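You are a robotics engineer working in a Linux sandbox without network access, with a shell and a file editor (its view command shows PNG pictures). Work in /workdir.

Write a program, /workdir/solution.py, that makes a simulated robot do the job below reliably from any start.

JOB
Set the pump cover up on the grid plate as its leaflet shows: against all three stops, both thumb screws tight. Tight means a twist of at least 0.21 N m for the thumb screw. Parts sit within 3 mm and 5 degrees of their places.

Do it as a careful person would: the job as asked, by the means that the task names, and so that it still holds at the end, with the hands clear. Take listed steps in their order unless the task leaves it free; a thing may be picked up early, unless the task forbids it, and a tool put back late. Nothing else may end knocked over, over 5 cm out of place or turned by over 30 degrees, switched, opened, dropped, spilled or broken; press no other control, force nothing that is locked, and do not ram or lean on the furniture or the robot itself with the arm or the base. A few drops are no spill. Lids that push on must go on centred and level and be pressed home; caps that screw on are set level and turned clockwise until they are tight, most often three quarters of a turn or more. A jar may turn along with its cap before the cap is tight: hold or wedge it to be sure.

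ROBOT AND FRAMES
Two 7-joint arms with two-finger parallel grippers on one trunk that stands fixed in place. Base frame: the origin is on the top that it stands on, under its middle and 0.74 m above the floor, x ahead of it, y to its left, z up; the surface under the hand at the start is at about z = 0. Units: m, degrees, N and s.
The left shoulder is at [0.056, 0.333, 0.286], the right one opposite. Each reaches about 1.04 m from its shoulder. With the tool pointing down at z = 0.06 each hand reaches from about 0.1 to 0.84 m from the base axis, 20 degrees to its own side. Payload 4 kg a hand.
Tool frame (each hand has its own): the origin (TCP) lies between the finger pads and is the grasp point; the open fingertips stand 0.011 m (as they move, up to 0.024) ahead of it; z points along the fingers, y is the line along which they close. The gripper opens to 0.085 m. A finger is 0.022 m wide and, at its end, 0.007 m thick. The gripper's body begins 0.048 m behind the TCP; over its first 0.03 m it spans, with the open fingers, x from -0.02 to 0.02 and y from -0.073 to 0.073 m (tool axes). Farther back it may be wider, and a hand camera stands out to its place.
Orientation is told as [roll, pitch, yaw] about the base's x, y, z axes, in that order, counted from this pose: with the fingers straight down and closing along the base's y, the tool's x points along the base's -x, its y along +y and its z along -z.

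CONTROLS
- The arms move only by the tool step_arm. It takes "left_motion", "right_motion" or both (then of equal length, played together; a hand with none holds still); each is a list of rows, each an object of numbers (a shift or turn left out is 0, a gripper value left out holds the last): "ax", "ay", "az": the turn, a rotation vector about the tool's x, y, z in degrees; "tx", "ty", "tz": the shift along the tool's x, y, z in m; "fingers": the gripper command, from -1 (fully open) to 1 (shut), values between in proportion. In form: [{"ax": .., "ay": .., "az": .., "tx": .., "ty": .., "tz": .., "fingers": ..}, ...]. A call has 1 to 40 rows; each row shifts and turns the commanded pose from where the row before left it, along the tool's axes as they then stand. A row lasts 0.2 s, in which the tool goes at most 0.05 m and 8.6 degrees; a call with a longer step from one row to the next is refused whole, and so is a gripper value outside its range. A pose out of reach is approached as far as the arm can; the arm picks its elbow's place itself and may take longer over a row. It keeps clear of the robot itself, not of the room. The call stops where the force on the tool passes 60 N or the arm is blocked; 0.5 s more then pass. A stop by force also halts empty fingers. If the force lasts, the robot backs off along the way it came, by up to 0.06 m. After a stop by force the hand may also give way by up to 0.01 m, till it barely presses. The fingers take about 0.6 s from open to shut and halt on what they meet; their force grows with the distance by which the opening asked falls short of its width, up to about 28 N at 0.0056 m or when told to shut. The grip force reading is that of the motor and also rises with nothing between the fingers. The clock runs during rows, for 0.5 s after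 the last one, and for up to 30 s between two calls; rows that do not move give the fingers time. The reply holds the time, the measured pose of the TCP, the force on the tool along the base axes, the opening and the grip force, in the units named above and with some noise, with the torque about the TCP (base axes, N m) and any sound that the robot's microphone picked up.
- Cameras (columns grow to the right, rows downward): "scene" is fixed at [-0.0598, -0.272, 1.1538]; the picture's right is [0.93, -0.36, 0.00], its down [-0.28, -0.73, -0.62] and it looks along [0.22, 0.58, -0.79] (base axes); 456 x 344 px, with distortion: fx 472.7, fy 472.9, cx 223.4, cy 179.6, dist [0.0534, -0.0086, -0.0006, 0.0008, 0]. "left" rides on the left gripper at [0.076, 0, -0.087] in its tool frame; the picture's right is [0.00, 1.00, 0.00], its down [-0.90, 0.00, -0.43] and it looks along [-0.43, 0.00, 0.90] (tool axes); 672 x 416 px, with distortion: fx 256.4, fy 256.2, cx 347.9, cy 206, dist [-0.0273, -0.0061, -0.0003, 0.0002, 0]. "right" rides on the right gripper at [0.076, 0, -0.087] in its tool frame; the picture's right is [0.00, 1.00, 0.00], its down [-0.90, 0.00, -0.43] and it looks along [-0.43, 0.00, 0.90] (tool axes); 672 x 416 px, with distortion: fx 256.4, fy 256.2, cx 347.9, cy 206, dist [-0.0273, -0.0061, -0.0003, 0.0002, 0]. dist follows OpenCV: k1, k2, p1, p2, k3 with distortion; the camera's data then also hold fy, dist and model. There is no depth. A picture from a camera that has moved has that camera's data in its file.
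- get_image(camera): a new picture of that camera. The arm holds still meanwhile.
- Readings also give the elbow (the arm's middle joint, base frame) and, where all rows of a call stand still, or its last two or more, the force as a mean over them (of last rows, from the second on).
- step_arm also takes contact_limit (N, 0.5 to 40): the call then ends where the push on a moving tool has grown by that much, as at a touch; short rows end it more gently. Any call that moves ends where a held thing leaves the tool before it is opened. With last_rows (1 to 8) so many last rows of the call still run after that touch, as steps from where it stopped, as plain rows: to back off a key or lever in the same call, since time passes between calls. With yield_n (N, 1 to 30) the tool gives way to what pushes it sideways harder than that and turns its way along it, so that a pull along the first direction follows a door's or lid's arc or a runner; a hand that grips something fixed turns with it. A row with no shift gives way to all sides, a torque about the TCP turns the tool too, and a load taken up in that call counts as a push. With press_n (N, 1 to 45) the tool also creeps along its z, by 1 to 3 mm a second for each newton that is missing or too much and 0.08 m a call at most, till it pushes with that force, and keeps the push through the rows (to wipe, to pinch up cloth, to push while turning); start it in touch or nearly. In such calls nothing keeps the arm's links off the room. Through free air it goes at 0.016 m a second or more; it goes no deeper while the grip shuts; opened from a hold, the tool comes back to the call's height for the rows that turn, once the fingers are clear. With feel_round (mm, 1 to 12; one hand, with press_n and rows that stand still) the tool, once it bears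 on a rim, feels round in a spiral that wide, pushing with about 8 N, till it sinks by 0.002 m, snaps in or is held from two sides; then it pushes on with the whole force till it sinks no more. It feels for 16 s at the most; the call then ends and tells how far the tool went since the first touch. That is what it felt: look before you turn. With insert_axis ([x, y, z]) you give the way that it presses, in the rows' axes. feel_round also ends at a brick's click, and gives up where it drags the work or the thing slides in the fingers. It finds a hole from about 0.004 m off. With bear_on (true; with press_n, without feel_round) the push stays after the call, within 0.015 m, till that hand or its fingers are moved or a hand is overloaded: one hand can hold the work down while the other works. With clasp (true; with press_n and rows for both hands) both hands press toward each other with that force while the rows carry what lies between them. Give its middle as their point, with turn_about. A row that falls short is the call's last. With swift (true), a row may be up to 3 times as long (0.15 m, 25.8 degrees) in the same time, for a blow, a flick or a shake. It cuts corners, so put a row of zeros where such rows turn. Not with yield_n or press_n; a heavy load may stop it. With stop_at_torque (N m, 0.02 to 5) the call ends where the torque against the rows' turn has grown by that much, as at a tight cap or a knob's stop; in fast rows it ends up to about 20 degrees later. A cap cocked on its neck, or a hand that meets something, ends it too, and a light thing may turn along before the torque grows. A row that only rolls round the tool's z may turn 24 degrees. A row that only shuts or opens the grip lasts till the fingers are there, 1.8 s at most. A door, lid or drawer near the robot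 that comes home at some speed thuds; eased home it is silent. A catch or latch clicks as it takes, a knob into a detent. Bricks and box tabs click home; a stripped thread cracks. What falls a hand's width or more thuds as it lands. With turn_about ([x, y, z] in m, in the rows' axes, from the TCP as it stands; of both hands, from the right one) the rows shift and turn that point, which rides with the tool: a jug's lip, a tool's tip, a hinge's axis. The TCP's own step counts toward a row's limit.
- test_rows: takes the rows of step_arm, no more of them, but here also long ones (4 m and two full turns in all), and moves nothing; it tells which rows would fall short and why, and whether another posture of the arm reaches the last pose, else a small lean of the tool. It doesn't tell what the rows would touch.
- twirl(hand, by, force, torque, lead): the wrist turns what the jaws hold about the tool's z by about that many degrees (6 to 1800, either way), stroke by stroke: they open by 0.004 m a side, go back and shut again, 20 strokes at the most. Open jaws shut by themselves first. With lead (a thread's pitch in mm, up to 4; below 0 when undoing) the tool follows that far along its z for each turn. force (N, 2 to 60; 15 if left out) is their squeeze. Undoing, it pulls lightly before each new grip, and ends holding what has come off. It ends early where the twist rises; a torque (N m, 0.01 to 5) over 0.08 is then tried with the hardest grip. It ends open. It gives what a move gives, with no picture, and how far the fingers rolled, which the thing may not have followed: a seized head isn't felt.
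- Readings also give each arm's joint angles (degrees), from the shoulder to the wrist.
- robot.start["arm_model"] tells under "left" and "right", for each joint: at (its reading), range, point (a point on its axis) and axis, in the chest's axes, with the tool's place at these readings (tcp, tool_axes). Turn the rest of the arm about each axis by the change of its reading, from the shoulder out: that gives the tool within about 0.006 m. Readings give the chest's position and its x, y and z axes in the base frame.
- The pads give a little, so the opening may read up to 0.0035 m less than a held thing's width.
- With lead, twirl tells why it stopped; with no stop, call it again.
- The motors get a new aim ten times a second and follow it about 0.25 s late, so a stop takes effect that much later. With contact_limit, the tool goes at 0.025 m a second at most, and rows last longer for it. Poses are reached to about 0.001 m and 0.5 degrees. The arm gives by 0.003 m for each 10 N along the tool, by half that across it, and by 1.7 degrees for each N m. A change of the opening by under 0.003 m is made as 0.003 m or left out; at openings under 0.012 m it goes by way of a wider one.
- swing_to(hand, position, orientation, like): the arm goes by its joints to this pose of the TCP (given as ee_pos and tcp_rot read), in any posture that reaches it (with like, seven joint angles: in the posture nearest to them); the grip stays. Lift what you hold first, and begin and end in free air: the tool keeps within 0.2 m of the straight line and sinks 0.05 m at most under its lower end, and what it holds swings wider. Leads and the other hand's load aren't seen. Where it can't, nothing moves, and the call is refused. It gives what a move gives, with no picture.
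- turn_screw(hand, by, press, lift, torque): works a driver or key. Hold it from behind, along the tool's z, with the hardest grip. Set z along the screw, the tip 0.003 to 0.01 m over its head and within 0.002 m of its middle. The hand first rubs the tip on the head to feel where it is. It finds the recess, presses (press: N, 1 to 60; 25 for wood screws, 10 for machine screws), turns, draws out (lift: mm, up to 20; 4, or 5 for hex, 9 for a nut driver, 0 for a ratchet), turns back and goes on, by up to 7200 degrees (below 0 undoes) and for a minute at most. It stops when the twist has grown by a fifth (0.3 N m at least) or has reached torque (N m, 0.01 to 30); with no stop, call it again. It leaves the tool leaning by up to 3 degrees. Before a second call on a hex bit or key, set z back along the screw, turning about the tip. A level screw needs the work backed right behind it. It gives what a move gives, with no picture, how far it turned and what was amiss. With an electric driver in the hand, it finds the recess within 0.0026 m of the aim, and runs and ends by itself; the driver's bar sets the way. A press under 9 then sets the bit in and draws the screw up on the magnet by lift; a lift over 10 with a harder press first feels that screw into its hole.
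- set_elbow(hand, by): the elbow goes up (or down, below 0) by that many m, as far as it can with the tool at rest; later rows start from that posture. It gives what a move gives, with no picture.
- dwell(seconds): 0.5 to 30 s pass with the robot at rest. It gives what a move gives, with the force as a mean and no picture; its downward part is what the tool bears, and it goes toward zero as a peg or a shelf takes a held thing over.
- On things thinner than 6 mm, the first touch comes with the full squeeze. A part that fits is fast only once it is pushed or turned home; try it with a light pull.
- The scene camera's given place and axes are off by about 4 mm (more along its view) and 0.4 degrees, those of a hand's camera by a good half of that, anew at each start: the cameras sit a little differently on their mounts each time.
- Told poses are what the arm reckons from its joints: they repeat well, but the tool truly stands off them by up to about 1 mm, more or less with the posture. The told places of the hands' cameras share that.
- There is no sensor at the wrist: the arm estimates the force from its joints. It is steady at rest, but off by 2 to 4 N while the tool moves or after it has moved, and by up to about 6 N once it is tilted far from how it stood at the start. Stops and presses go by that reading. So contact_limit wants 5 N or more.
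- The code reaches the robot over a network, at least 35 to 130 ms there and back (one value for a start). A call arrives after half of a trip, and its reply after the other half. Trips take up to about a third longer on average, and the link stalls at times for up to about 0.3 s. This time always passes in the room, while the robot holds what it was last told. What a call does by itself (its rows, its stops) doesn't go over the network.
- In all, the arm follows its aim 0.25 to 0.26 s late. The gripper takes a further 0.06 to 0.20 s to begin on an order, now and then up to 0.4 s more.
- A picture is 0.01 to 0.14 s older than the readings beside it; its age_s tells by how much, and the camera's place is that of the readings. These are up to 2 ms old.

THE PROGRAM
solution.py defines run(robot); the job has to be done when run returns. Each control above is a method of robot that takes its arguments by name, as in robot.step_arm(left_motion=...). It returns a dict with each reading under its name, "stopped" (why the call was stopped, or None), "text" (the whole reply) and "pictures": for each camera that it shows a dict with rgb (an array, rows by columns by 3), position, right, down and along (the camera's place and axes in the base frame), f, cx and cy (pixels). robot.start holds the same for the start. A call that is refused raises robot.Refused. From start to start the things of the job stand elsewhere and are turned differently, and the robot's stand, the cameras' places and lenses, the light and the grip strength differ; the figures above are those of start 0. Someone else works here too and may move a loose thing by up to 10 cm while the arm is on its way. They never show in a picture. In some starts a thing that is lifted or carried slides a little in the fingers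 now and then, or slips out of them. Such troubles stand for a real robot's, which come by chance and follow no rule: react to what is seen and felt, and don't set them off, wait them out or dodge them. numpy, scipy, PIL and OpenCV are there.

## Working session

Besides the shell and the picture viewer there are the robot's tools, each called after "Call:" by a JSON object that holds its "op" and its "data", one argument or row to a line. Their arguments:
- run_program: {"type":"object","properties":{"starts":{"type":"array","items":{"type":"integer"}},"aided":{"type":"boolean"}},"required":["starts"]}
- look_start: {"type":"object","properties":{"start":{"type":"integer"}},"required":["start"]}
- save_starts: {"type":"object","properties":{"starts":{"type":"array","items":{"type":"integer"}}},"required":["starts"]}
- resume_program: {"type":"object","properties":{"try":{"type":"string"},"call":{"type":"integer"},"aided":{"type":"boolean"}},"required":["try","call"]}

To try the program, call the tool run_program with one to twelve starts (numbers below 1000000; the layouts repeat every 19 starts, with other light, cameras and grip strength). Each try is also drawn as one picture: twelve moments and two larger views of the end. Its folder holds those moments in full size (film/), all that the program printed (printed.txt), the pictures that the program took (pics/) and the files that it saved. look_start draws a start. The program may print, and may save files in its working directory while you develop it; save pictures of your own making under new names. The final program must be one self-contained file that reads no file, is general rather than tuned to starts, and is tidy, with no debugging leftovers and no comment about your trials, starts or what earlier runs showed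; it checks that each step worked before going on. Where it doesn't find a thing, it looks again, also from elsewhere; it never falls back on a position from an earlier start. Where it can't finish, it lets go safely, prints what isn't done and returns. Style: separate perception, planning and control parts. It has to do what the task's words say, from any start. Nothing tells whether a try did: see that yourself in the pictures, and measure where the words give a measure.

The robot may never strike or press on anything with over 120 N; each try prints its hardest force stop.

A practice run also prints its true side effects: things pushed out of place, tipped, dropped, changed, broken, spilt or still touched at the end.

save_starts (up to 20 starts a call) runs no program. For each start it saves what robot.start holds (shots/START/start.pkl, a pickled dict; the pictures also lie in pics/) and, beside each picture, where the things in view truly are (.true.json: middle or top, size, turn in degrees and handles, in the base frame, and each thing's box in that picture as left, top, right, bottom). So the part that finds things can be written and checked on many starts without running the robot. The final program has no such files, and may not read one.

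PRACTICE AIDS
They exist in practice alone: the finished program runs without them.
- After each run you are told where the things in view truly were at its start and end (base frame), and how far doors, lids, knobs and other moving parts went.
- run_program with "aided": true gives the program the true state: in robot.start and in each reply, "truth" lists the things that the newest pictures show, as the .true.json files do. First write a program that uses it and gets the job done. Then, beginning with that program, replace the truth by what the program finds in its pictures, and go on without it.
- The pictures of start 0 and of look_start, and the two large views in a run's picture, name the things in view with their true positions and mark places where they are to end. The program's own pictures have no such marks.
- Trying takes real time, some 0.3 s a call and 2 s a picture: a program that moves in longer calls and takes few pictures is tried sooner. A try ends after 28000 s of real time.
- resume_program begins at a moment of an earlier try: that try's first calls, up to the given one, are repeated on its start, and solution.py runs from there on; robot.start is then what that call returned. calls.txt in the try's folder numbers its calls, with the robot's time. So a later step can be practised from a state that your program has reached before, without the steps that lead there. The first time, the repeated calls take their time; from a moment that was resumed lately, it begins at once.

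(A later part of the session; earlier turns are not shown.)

```bash
cd /workdir && wc -l src/*.py exp/*.py dev.py && ls runs/011_start3 runs/011_start1
```

```text
   109 src/00_head.py
   157 src/10_kit.py
   274 src/20_view.py
   369 src/22_parts.py
    62 src/24_clutter.py
   112 src/26_bench.py
   175 src/30_arm.py
   108 src/32_room.py
   132 src/34_views.py
   133 src/36_holds.py
   244 src/38_moves.py
   214 src/40_arm.py
   103 src/50_look.py
   144 src/52_hand.py
    91 src/54_job.py
     2 exp/all.py
    35 exp/e1.py
    59 exp/e2.py
     9 exp/e3.py
    26 exp/e4.py
    38 exp/spies.py
   100 dev.py
  2696 total
runs/011_start1:
calls.txt
ck
film
film.png
log.pkl
pics
printed.txt
solution.py
trace.txt

runs/011_start3:
calls.txt
ck
film
film.png
log.pkl
pics
printed.txt
solution.py
trace.txt
```

```bash
cd /workdir && cat src/00_head.py src/10_kit.py
```

```text
"""Sets the pump cover up on the grid plate, as its leaflet shows."""
import copy
import itertools
from dataclasses import dataclass, field, replace
from contextlib import suppress
from functools import cached_property, lru_cache

import cv2
import numpy as np
from scipy import ndimage
from scipy.optimize import least_squares
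from scipy.spatial import ConvexHull
from scipy.spatial.transform import Rotation

# ======================================================================================
# Geometry
# ======================================================================================

UP = np.array([0.0, 0.0, 1.0])
TOOL_DOWN = np.diag([-1.0, 1.0, -1.0])


def unit(v):
    v = np.asarray(v, float)
    return v / np.maximum(np.linalg.norm(v, axis=-1, keepdims=True), 1e-12)


def rotation(vector):
    return Rotation.from_rotvec(vector).as_matrix()


def rotation_vector(matrix):
    return Rotation.from_matrix(matrix).as_rotvec()


def turn_about(axis, angle):
    """Rotations about the coordinate axis with that index, for an array of angles."""
    angle = np.asarray(angle, float)
    i, j = (axis + 1) % 3, (axis + 2) % 3
    matrix = np.zeros(angle.shape + (3, 3))
    matrix[..., axis, axis] = 1.0
    matrix[..., i, i] = matrix[..., j, j] = np.cos(angle)
    matrix[..., j, i] = np.sin(angle)
    matrix[..., i, j] = -np.sin(angle)
    return matrix


def wrap(angle, period=2 * np.pi):
    return (angle + period / 2) % period - period / 2


def angle_between(a, b):
    return float(np.arccos(np.clip(unit(a) @ unit(b), -1.0, 1.0)))


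def ramp(x, low, high):
    """0 at low and beyond it, 1 at high and beyond it."""
    return np.clip((x - low) / (high - low), 0, 1)


def box_skin(low, high, spacing):
    """Points on the faces of a box."""
    ticks = [np.linspace(a, b, int(np.ceil((b - a) / spacing)) + 1) for a, b in zip(low, high)]
    points = np.stack(np.meshgrid(*ticks), -1).reshape(-1, 3)
    return points[(np.isclose(points, low) | np.isclose(points, high)).any(1)]


@dataclass(frozen=True, eq=False)
class Pose:
    """A place and an orientation; `a * b` chains poses and `a(points)` carries points."""
    p: np.ndarray
    R: np.ndarray

    def __mul__(self, other):
        return Pose(self.p + self.R @ other.p, self.R @ other.R)

    def __call__(self, points):
        return np.asarray(points, float) @ self.R.T + self.p

    def inverse(self):
        return Pose(-self.R.T @ self.p, self.R.T)

    def shifted(self, by):
        return Pose(self.p + by, self.R)

    def nudged(self, twist):
        """Shifted by the first three numbers, and turned about its place by the last three."""
        return Pose(self.p + twist[:3], rotation(twist[3:6]) @ self.R)

    @property
    def axis(self):
        return self.R[:, 2]

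    @property
    def yaw(self):
        return float(np.arctan2(self.R[1, 0], self.R[0, 0]))


def level_pose(x, y, z, yaw=0.0):
    return Pose(np.array([x, y, z], float), turn_about(2, yaw))


ORIGIN = level_pose(0, 0, 0)


def tool_turn(yaw, lean=0.0):
    """The tool pointing down; a lean above zero tips it about its y with the camera up."""
    return turn_about(2, yaw) @ TOOL_DOWN @ turn_about(1, lean)


# ======================================================================================
# The kit and its leaflet. Lengths are in metres, but shapes are given in millimetres.
# The plate's frame lies at its middle hole, on its top, with x to the right and y away from
# the yellow stripe. A round part's frame lies at its lower tip, with z along it.
# ======================================================================================

MM = 0.001
PITCH = 0.030
PLATE_TOP = 0.016
GRID = [(u, v) for u in range(-3, 4) for v in range(-2, 3)]
INSERTS = [(-2, 0), (2, 0)]
HOLE_RADIUS = 0.004
PEG_LENGTH = 0.013


def hole_point(hole):
    return np.array([hole[0] * PITCH, hole[1] * PITCH, 0.0])


GRID_POINTS = np.array([hole_point(hole) for hole in GRID])


def lathe(*rings, at=(0, 0), sides=32):
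    """The corners of a convex solid made of rings, each given as (height, radius)."""
    turn = np.arange(sides) * 2 * np.pi / sides
    return MM * np.concatenate([
        np.column_stack([at[0] + r * np.cos(turn), at[1] + r * np.sin(turn), np.full(sides, z)])
        for z, r in rings])


def slab(xs, ys, zs, rounding):
    """The corners of a block whose upright edges are rounded."""
    return np.concatenate([
        lathe((zs[0], rounding), (zs[1], rounding), at=(x, y), sides=12)
        for x in (xs[0] + rounding, xs[1] - rounding) for y in (ys[0] + rounding, ys[1] - rounding)])


@dataclass(frozen=True, eq=False)
class Kind:
    """One sort of part: its convex pieces in its own paint and in bare metal, and its holes."""
    name: str
    paint: str
    painted: list
    bare: list = ()
    holes: list = ()        # (x, y, z, radius) of each mouth
    flat: bool = False      # lies on its face; all others are round
    lying: float = 90.0     # its tilt when it lies on the bench
    facets: int = 0         # turns about z that look the same; 0 for any

    @property
    def pieces(self):
        return [*self.painted, *self.bare]

    @cached_property
    def corners(self):
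        return np.concatenate(self.pieces)

    @cached_property
    def middle(self):
        """The middle of its painted bulk."""
        hulls = [ConvexHull(piece) for piece in self.painted]
        return np.average([(h.min_bound + h.max_bound) / 2 for h in hulls], 0, [h.volume for h in hulls])

    @cached_property
    def planes(self):
        """For each piece, the planes of its faces."""
        return [np.unique(ConvexHull(piece).equations.round(6), axis=0) for piece in self.pieces]

    @cached_property
    def skin(self):
        """Points spread closely over its surface."""
        points = []
        for piece, planes in zip(self.pieces, self.planes):
            inner = piece.mean(0)
            rays = box_skin(piece.min(0), piece.max(0), 0.0014) - inner
            reach = rays @ planes[:, :3].T / -(planes[:, 3] + planes[:, :3] @ inner)
            points.append(inner + rays / reach.max(1, keepdims=True))
        return np.concatenate(points)

    def some_skin(self, count):
        return self.skin[np.random.default_rng(0).permutation(len(self.skin))[:count]]


PEG = lathe((0, 3.1), (0.7, 3.7), (13, 3.7))
REST = Kind("rest", "blue", [lathe((13, 9.8), (32, 9.8), (33, 8.8))], [PEG])
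STOP = Kind("stop", "red", [lathe((13, 7.9), (48.2, 7.9), (51, 5.1))], [PEG])
POST = Kind("heel post", "green", [lathe((13, 8.9), (40.3, 8.9), (41, 8.2))],
            [PEG, lathe((41, 3.7), (50.5, 3.7), (52, 2.4))])
TOWER = Kind("tower", "black", [lathe((13, 7.9), (17, 7.9)), lathe((17, 4.9), (55, 4.9)),
                                lathe((54.5, 8), (59.5, 15), (75, 15), (81, 8), sides=6)],
             [PEG], lying=84.0, facets=6)
SCREW = Kind("thumb screw", "gold", [lathe((46, 7.9), (57, 7.9)), lathe((57, 14), (68.2, 14), (69, 13.4))],
             [lathe((0, 2.8), (1, 3.6), (46, 3.8))], lying=80.0)
STRAP = Kind("strap", "orange", [slab((-31.8, 39.9), (-10, 10), (0, 11.8), 2)],
             holes=[(0, 0, 12, 4.5), (30, 0, 12, 4)], flat=True, facets=1)
COVER = Kind("cover", "grey", [slab((-51, 51), (-41.6, 51.4), (0, 8.5), 7.5), lathe((8, 17), (34, 16.5)),
                               lathe((8, 9), (17, 9), at=(25.8, -28))],
             holes=[(0, 0, 33.6, 9.2), (25.8, -28, 17, 5)]
             + [(x, y, 8.5, 2.8) for x in (-43, 43) for y in (-33.75, 43.3)], flat=True, facets=1)
PLATE = Kind("plate", "grey", [slab((-110, 110), (-80, 80), (-16, 0), 4),
                               slab((-135, 135), (-12, 12), (-16, -8), 1)], flat=True, facets=1)
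HOLDERS = [Kind("holder", "grey", [slab((-48, 48), (-85, 85), (0, top), 5)], flat=True, facets=2,
                holes=[(x, y, top, 4) for x in (-28, 28) for y in (-62, 0, 62)]) for top in (20, 24)]
COUNTS = {REST: 3, STOP: 3, POST: 2, COVER: 1, STRAP: 2, SCREW: 2, TOWER: 2}


@dataclass(eq=False)
class Part:
    kind: Kind
    pose: Pose

    @property
    def middle(self):
        return self.pose(self.kind.middle)

    def covers(self, points, gap):
        """Which points lie within about that gap of the part; below zero, that deep in it."""
        local = self.pose.inverse()(points)
        return np.any([(local @ planes[:, :3].T + planes[:, 3]).max(-1) < gap for planes in self.kind.planes], 0)

    def lies_under(self, other, gap):
        """Whether the other part is in the way of lifting this one."""
        points = other.pose(other.kind.some_skin(300))
        points = points[np.linalg.norm((points - self.middle)[:, :2], axis=1) < 0.08]
        return bool(self.covers(points - np.arange(0.005, 0.09, 0.005)[:, None, None] * UP, gap).any())


@dataclass(frozen=True, eq=False)
class Seat:
    """Where a part belongs, in the plate's frame."""
    kind: Kind
    hole: tuple
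    height: float = -PEG_LENGTH
    yaw: float = 0.0

    def __str__(self):
        return f"{self.kind.name} at hole {self.hole}"

    @property
    def pose(self):
        return level_pose(*hole_point(self.hole)[:2], self.height, self.yaw)


REST_TOP, POST_SHOULDER, SCREW_TRAVEL = 0.020, 0.028, 0.006
LEAFLET = ([Seat(REST, hole) for hole in ((-1, 1), (-1, -1), (1, 0))]
           + [Seat(STOP, hole) for hole in ((-2, 1), (-1, 2), (1, 2))]
           + [Seat(POST, hole) for hole in ((-3, 0), (3, 0))]
           + [Seat(COVER, (0, 0), REST_TOP)]
           + [Seat(STRAP, (-2, 0), POST_SHOULDER, np.pi), Seat(STRAP, (2, 0), POST_SHOULDER)]
           + [Seat(SCREW, hole, 0.0) for hole in INSERTS]
           + [Seat(TOWER, hole) for hole in ((-3, 2), (3, 2))])
# Where each stop meets the cover: the point on the cover, the way to the stop, and the gap
# that is left there between a cover and a stop that both stand exactly over their holes.
STOP_CONTACTS = [((-.0515, .03, 0), (-1, 0, 0), .0005), ((-.03, .0518, 0), (0, 1, 0), .0002),
                 ((.03, .0518, 0), (0, 1, 0), .0002)]
SPARE_HOLES = [(-3, -2), (3, -2), (-2, -2), (2, -2), (0, -2)]
```

```bash
cd /workdir && cat src/20_view.py src/24_clutter.py
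```

```text
# ======================================================================================
# Perception: pictures
# ======================================================================================

class Lens:
    """Maps points in a camera's own frame to pixels and back."""

    def __init__(self, picture):
        self.focal = np.array([picture["f"], picture.get("fy", picture["f"])])
        self.centre = np.array([picture["cx"], picture["cy"]])
        self.dist = np.array(picture.get("dist", np.zeros(5)), float)
        self.shape = picture["rgb"].shape[:2]

    def pixels(self, local):
        x, y = np.moveaxis(local[..., :2] / np.maximum(local[..., 2:], 1e-4), -1, 0)
        k1, k2, p1, p2, k3 = self.dist
        r2 = np.minimum(x * x + y * y, 3.0)
        gain = 1 + r2 * (k1 + r2 * (k2 + r2 * k3))
        bent = np.stack([x * gain + 2 * p1 * x * y + p2 * (r2 + 2 * x * x),
                         y * gain + 2 * p2 * x * y + p1 * (r2 + 2 * y * y)], -1)
        return np.clip(bent * self.focal + self.centre, -5000, 5000)

    def rays(self, pixels):
        pixels = np.asarray(pixels, float)
        local = np.concatenate([(pixels - self.centre) / self.focal, np.ones_like(pixels[..., :1])], -1)
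        for _ in range(5):
            local[..., :2] += (pixels - self.pixels(local)) / self.focal
        return unit(local)

    def cover(self, solids):
        """The pixels that convex solids, given as points in the camera's frame, cover."""
        mask = np.zeros(self.shape, np.uint8)
        for points in solids:
            points = points[points[:, 2] > 0.01]
            if len(points) > 2:
                cv2.fillConvexPoly(mask, cv2.convexHull(np.round(self.pixels(points)).astype(np.int32)), 1)
        return mask


def sample(image, pixels, method=cv2.INTER_LINEAR):
    """The image between its pixels; zero outside it."""
    flat = np.asarray(pixels, np.float32).reshape(-1, 2)
    count = len(flat)
    padded = np.zeros((-(-max(count, 1) // 512) * 512, 2), np.float32)
    padded[:count] = flat
    values = cv2.remap(image, padded.reshape(-1, 512, 2), None, method)
    return values.reshape(len(padded), -1)[:count].reshape(np.shape(pixels)[:-1] + image.shape[2:])


class Camera:
    """A camera's lens and, for a hand's camera, how it sits on the tool."""

    def __init__(self, picture):
        self.lens = Lens(picture)
        self.mount = CAMERA_IN_TOOL
        self.white = np.array([0.97, 1.0, 1.06], np.float32)
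        self.masks = {}

    def beside_hand(self, opening):
        """The pixels that the gripper leaves free at this opening."""
        key = round(opening / 0.002)
        if key not in self.masks:
            into = CAMERA_IN_TOOL.inverse()
            hand = self.lens.cover(into(box_skin(*box, 0.01)) for box in hand_boxes(key * 0.002)[:7])
            self.masks[key] = 1 - cv2.dilate(hand, np.ones((15, 15), np.uint8))
        return self.masks[key]


PAINTS = ["unseen", "other", "bench", "grey", "black", "red", "blue", "green", "orange", "gold"]


class View:
    """One picture with the place it was taken from."""

    def __init__(self, camera, picture, tool=None, opening=None):
        self.camera, self.lens, self.tool = camera, camera.lens, tool
        axes = np.column_stack([picture["right"], picture["down"], picture["along"]])
        self.told = Pose(np.array(picture["position"], float), Rotation.from_matrix(axes).as_matrix())
        self.rgb = np.asarray(picture["rgb"], np.uint8)
        self.free = np.ones(self.lens.shape, np.uint8) if tool is None else camera.beside_hand(opening)

    @property
    def pose(self):
        return self.told if self.tool is None else self.tool * self.camera.mount

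    def with_free(self, free):
        """The same view with another set of usable pixels."""
        view = copy.copy(self)
        view.paints, view.free = self.paints, free
        return view

    def without(self, parts):
        """The same view, leaving out what these parts cover."""
        into = self.pose.inverse()
        hidden = self.lens.cover(into(part.pose(piece)) for part in parts for piece in part.kind.pieces)
        return self.with_free(self.free & (1 - cv2.dilate(hidden, np.ones((7, 7), np.uint8))))

    def pixels(self, points):
        return self.lens.pixels(self.pose.inverse()(points))

    def rays(self, pixels):
        return self.lens.rays(pixels) @ self.pose.R.T

    def sees(self, points):
        return sample(self.free, self.pixels(points)) > 0

    def scale(self, point):
        """Pixels for each metre, at this point."""
        return self.lens.focal[0] / max(self.pose.inverse()(point)[2], 0.02)

    @cached_property
    def paints(self):
        """For each paint, how much each pixel looks like it, from 0 to 255."""
        red, green, blue = cv2.split(
            (cv2.GaussianBlur(self.rgb.astype(np.float32), (0, 0), 0.6) + 8) / self.camera.white)
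        a, b = np.log(red / green), np.log(blue / green)
        light = np.maximum(np.maximum(red, green), blue) / np.percentile(green[self.free > 0], 80)
        hue = (red - green) / np.maximum(red - blue, 1)
        lit, warm = ramp(light, .25, .4), ramp(-b, .4, .8) * ramp(light, .2, .35)
        plain = ramp(np.maximum(np.abs(a), np.abs(b)), .7, .45)
        paints = {
            "red": ramp(a, .55, 1.0) * ramp(hue, .6, .75),
            "blue": ramp(b - a, .5, 1.0) * ramp(b, .1, .3),
            "green": ramp(np.minimum(-a, -b), .12, .4),
            "orange": warm * ramp(hue, .33, .37) * ramp(hue, .65, .55),
            "gold": warm * ramp(hue, .22, .26) * ramp(hue, .385, .345),
            "black": ramp(light, .5, .3) * plain,
            "grey": ramp(np.abs(b - a), .16, .1) * ramp(np.abs(a), .2, .1) * lit,
            "bench": np.maximum(ramp(a - b, .1, .16) * ramp(a - b, .55, .45) * ramp(a, -.08, -.02) * lit,
                                warm * ramp(hue, .255, .225) * ramp(hue, 0, .05))}
        paints["bench"][self.rgb.min(-1) > 232] = 1
        return {name: (255 * paint).astype(np.uint8) for name, paint in paints.items()}

    @cached_property
    def labels(self):
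        """Each pixel's paint as an index into PAINTS."""
        stack = np.stack([self.paints.get(name, np.full(self.lens.shape, 100, np.uint8)) for name in PAINTS[1:]])
        return (stack.argmax(0) + 1).astype(np.uint8) * self.free


def flat_grid(xs, ys, z):
    return np.stack([*np.meshgrid(xs, ys, indexing="ij"), np.full((len(xs), len(ys)), z)], -1)


# ======================================================================================
# Perception: the grid plate
# ======================================================================================

BETWEEN_HOLES = np.array([hole_point((u + .5, v + .5)) for u in range(-3, 3) for v in range(-2, 2)])


def find_plate(views, cell=0.002):
    """The plate's rough pose from its pattern of holes and its stripe, or None."""
    xs, ys = np.arange(0.0, 0.85, cell), np.arange(-0.8, 0.8, cell)
    ground = flat_grid(xs, ys, PLATE_TOP)
    holes, yellow, weight = np.zeros((3,) + ground.shape[:2], np.float32)
    for view in views:
        light = np.log(sample(view.rgb, view.pixels(ground)).astype(np.float32) + 12)
        near = np.linalg.norm(ground - view.pose.p, axis=-1) * 256 / view.lens.focal[0]
        trust = view.sees(ground) * np.clip(0.4 / near, 0, 1) ** 3
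        green = light[..., 1]
        warmth = green - light[..., 2]
        holes += trust * np.clip(cv2.GaussianBlur(green, (0, 0), 4) - cv2.GaussianBlur(green, (0, 0), 1.2), -.15, .3)
        yellow += trust * np.clip(cv2.GaussianBlur(warmth, (0, 0), 1) - cv2.GaussianBlur(warmth, (0, 0), 6), -.1, .3)
        weight += trust
    holes, yellow = holes / (weight + 0.2), yellow / (weight + 0.2)
    stripe = np.array([(u, -0.0735, 0) for u in np.linspace(-.09, .09, 13)])
    reach = int(0.125 / cell)

    def response(image, points, yaw):
        kernel = np.zeros((2 * reach + 1,) * 2, np.float32)
        cells = np.round(points @ turn_about(2, yaw).T / cell).astype(int) + reach
        kernel[cells[:, 0], cells[:, 1]] = 1 / len(points)
        return cv2.filter2D(image, -1, kernel, borderType=cv2.BORDER_CONSTANT)

    best, plate = 0.1, None
    for yaw in np.radians(np.arange(-180, 1, 2.5)):
        score = (response(holes, GRID_POINTS, yaw) - response(np.maximum(holes, 0), BETWEEN_HOLES, yaw)
                 + 0.4 * response(yellow, stripe, yaw))
        i, j = np.unravel_index(score.argmax(), score.shape)
        if score[i, j] > best:
            best, plate = score[i, j], level_pose(xs[i], ys[j], PLATE_TOP, yaw)
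    return plate


def measure_hole(view, centre, R, radius=HOLE_RADIUS, search=0.005, surround=0.0025):
    """The middle of the dark round hole near this point of a face with the frame R, or None."""
    cell = 0.0004
    ticks = np.arange(-(radius + search + surround), radius + search + surround, cell)
    patch = flat_grid(ticks, ticks, 0.0)
    pixels = view.pixels(centre + patch @ R.T)
    light = sample(view.rgb, pixels)[..., :2].mean(-1, dtype=np.float32)
    soft = cv2.GaussianBlur(light, (0, 0), 0.6 * radius / cell)
    soft[np.linalg.norm(patch, axis=-1) > search] = np.inf
    middle = patch[np.unravel_index(soft.argmin(), soft.shape)]
    for _ in range(3):
        apart = np.linalg.norm(patch - middle, axis=-1)
        ring = light[(apart > radius + 0.6 * surround) & (apart < radius + 1.4 * surround)]
        level, core = np.median(ring), np.median(light[apart < radius / 2])
        if core > 0.65 * level or level < 25:
            return None
        dark = np.clip((0.65 * level + 0.35 * core - light) / (level - core) * 4 + 0.5, 0, 1)
        dark *= apart < radius + 0.7 * surround
        middle = (patch * dark[..., None]).sum((0, 1)) / dark.sum()
    size = np.sqrt(dark.sum() / np.pi) * cell
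    plain = np.abs(ring - level).max() < 0.45 * (level - core)
    inside = sample(view.free, pixels[apart < radius + 1.4 * surround]).all()
    if plain and inside and 0.8 * radius < size < 1.25 * radius:
        return centre + R @ middle
    return None


def measure_grid(view, plate, search=0.005):
    """The plate's holes that show plainly in a view: their points on the plate, and their pixels."""
    points, pixels = [], []
    for hole, point in zip(GRID, GRID_POINTS):
        centre = plate(point)
        line = view.pose.p - centre
        if hole not in INSERTS and view.sees(centre) and view.scale(centre) > 550 and unit(line)[2] > 0.6:
            found = measure_hole(view, centre, plate.R, search=search)
            if found is not None:
                points.append(point)
                pixels.append(view.pixels(found))
    return np.array(points).reshape(-1, 3), np.array(pixels).reshape(-1, 2)


def plate_colour(views, plate):
    """How the grey plate looks to the camera that took these views."""
    colours = np.concatenate([sample(view.rgb, view.pixels(plate(BETWEEN_HOLES)))[view.sees(plate(BETWEEN_HOLES))]
                              for view in views]).astype(np.float32) + 8
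    return np.median(colours / colours[:, 1:2], 0)


def calibrate(sightings, plate):
    """A hand camera's mount and the plate's pose, from (view, points, pixels) of its holes."""
    count = len(sightings)
    owner = np.concatenate([np.full(len(points), i) for i, (_, points, _) in enumerate(sightings)])
    points, pixels = (np.concatenate([sighting[k] for sighting in sightings]) for k in (1, 2))
    tool_p = np.array([view.tool.p for view, _, _ in sightings])
    tool_R = np.array([view.tool.R for view, _, _ in sightings])
    lens = sightings[0][0].lens
    plate = level_pose(*plate.p[:2], PLATE_TOP, plate.yaw)
    spread = np.concatenate([[.003] * 3, [.005] * 3, [.02, .02, .0006, .05],
                             np.tile([.0003] * 3 + [.001] * 3, count)])

    def unpack(x):
        x = x * spread
        return (CAMERA_IN_TOOL.nudged(x[:6]), plate.nudged(np.r_[x[6:9], 0, 0, x[9]]), x[10:].reshape(-1, 6))

    def residuals(x):
        mount, placed, play = unpack(x)
        offsets = placed(points) - (tool_p + play[:, :3])[owner]
        in_tool = np.einsum("ni,nij->nj", offsets, (rotation(play[:, 3:]) @ tool_R)[owner])
        errors = (lens.pixels(mount.inverse()(in_tool)) - pixels).ravel() / 0.25
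        return np.concatenate([errors / (1 + (errors / 3) ** 2) ** 0.25, x])

    return unpack(least_squares(residuals, np.zeros(len(spread)), max_nfev=30).x)[:2]



def relocate_plate(view, plate):
    """The plate's pose as this one view has it, which leaves out the arm's errors in that posture."""
    points, pixels = measure_grid(view, plate, search=0.003)
    if len(points) < 3:
        return plate

    def moved(x):
        return plate.nudged(np.r_[x[:3] * [.001, .001, .0005], 0, 0, x[3] * .002])

    def residuals(x):
        return np.concatenate([(view.pixels(moved(x)(points)) - pixels).ravel() / 0.4, x])

    return moved(least_squares(residuals, np.zeros(4), loss="soft_l1").x)

def find_holders(votes, views, plate):
    """The loose blocks that parts come in."""
    ground = votes.cells[:, :, 0]
    grey = votes.share("grey")[..., 1:4].mean(-1) * ~Part(PLATE, plate).covers(ground, 0.004)
    offsets = flat_grid(*[np.arange(-27, 28) * votes.CELL] * 2, 0.0)
    yaws = np.radians(np.arange(0, 180, 3))
    scores = []
    for yaw in yaws:
        beyond = (np.abs(offsets @ turn_about(2, yaw))[..., :2] - HOLDERS[0].corners.max(0)[:2]).max(-1)
        inside, ring = beyond < -0.002, np.abs(beyond - 0.008) < 0.005
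        kernel = (inside / inside.sum() - ring / ring.sum()).astype(np.float32)
        scores.append(cv2.filter2D(grey.astype(np.float32), -1, kernel, borderType=cv2.BORDER_CONSTANT))
    scores, holders = np.array(scores), []
    for _ in range(4):
        turn, i, j = np.unravel_index(scores.argmax(), scores.shape)
        if scores[turn, i, j] < 0.35:
            break
        scores[:, np.linalg.norm(ground - ground[i, j], axis=-1) < 0.09] = 0
        near = best_views(views, ground[i, j], 5)
        rough = level_pose(*ground[i, j, :2], 0.0, plate.yaw + yaws[turn])
        fits = [Part(kind, fit(kind, rough, near, COARSE + FINE, ON_BENCH)) for kind in HOLDERS]
        best = max(fits, key=lambda part: agreement(part.kind, part.pose, near))
        if agreement(best.kind, best.pose, near) > 0.5:
            holders.append(best)
    return holders


class Clutter:
    """Things of unknown shape: what is left of a block over the bench once every line of sight
    that reaches the bench has been cut out of it."""
    CELL = 0.003
    LEVELS = np.array([0.003, 0.010, 0.019, 0.030, 0.041])
    TOPS = np.array([0.011, 0.020, 0.031, 0.042, 0.055])

    def __init__(self, plate):
        ticks = [np.arange(a, b, self.CELL) for a, b in zip(BENCH_LOW[:2], BENCH_HIGH[:2] + [0.1, 0])]
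        self.plate = plate
        self.cells = plate(np.stack(np.meshgrid(*ticks, self.LEVELS - PLATE_TOP, indexing="ij"), -1))
        self.empty = np.zeros(self.cells.shape[:3], bool)
        self.doubts = np.zeros(self.cells.shape[:3], np.uint8)

    def add(self, view, parts):
        """Takes in a view; what these parts and the plate cover in it is accounted for."""
        into = view.pose.inverse()
        known = view.lens.cover(into(part.pose(piece)) for part in [*parts, Part(PLATE, self.plate)]
                                for piece in part.kind.pieces)
        bench = (view.labels == PAINTS.index("bench")).astype(np.uint8)
        strange = view.free & (1 - bench) & (1 - cv2.dilate(known, np.ones((7, 7), np.uint8)))
        near = np.linalg.norm(self.cells[:, :, 0] - view.pose.p, axis=-1) < 0.5
        verdicts = sample(cv2.erode(bench, np.ones((2, 2), np.uint8)) + 2 * strange,
                          view.pixels(self.cells[near]), cv2.INTER_NEAREST)
        self.empty[near] |= verdicts == 1
        self.doubts[near] = np.minimum(self.doubts[near] + (verdicts == 2), 9)

    def tops(self):
        """Points on top of the clutter."""
        solid = np.logical_and.accumulate((self.doubts >= 2) & ~self.empty, axis=-1)
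        solid &= ndimage.binary_opening(solid[..., 0], np.ones((2, 2)))[..., None]
        points = self.cells[solid]
        points[:, 2] = self.TOPS[np.nonzero(solid)[2]]
        return points
```

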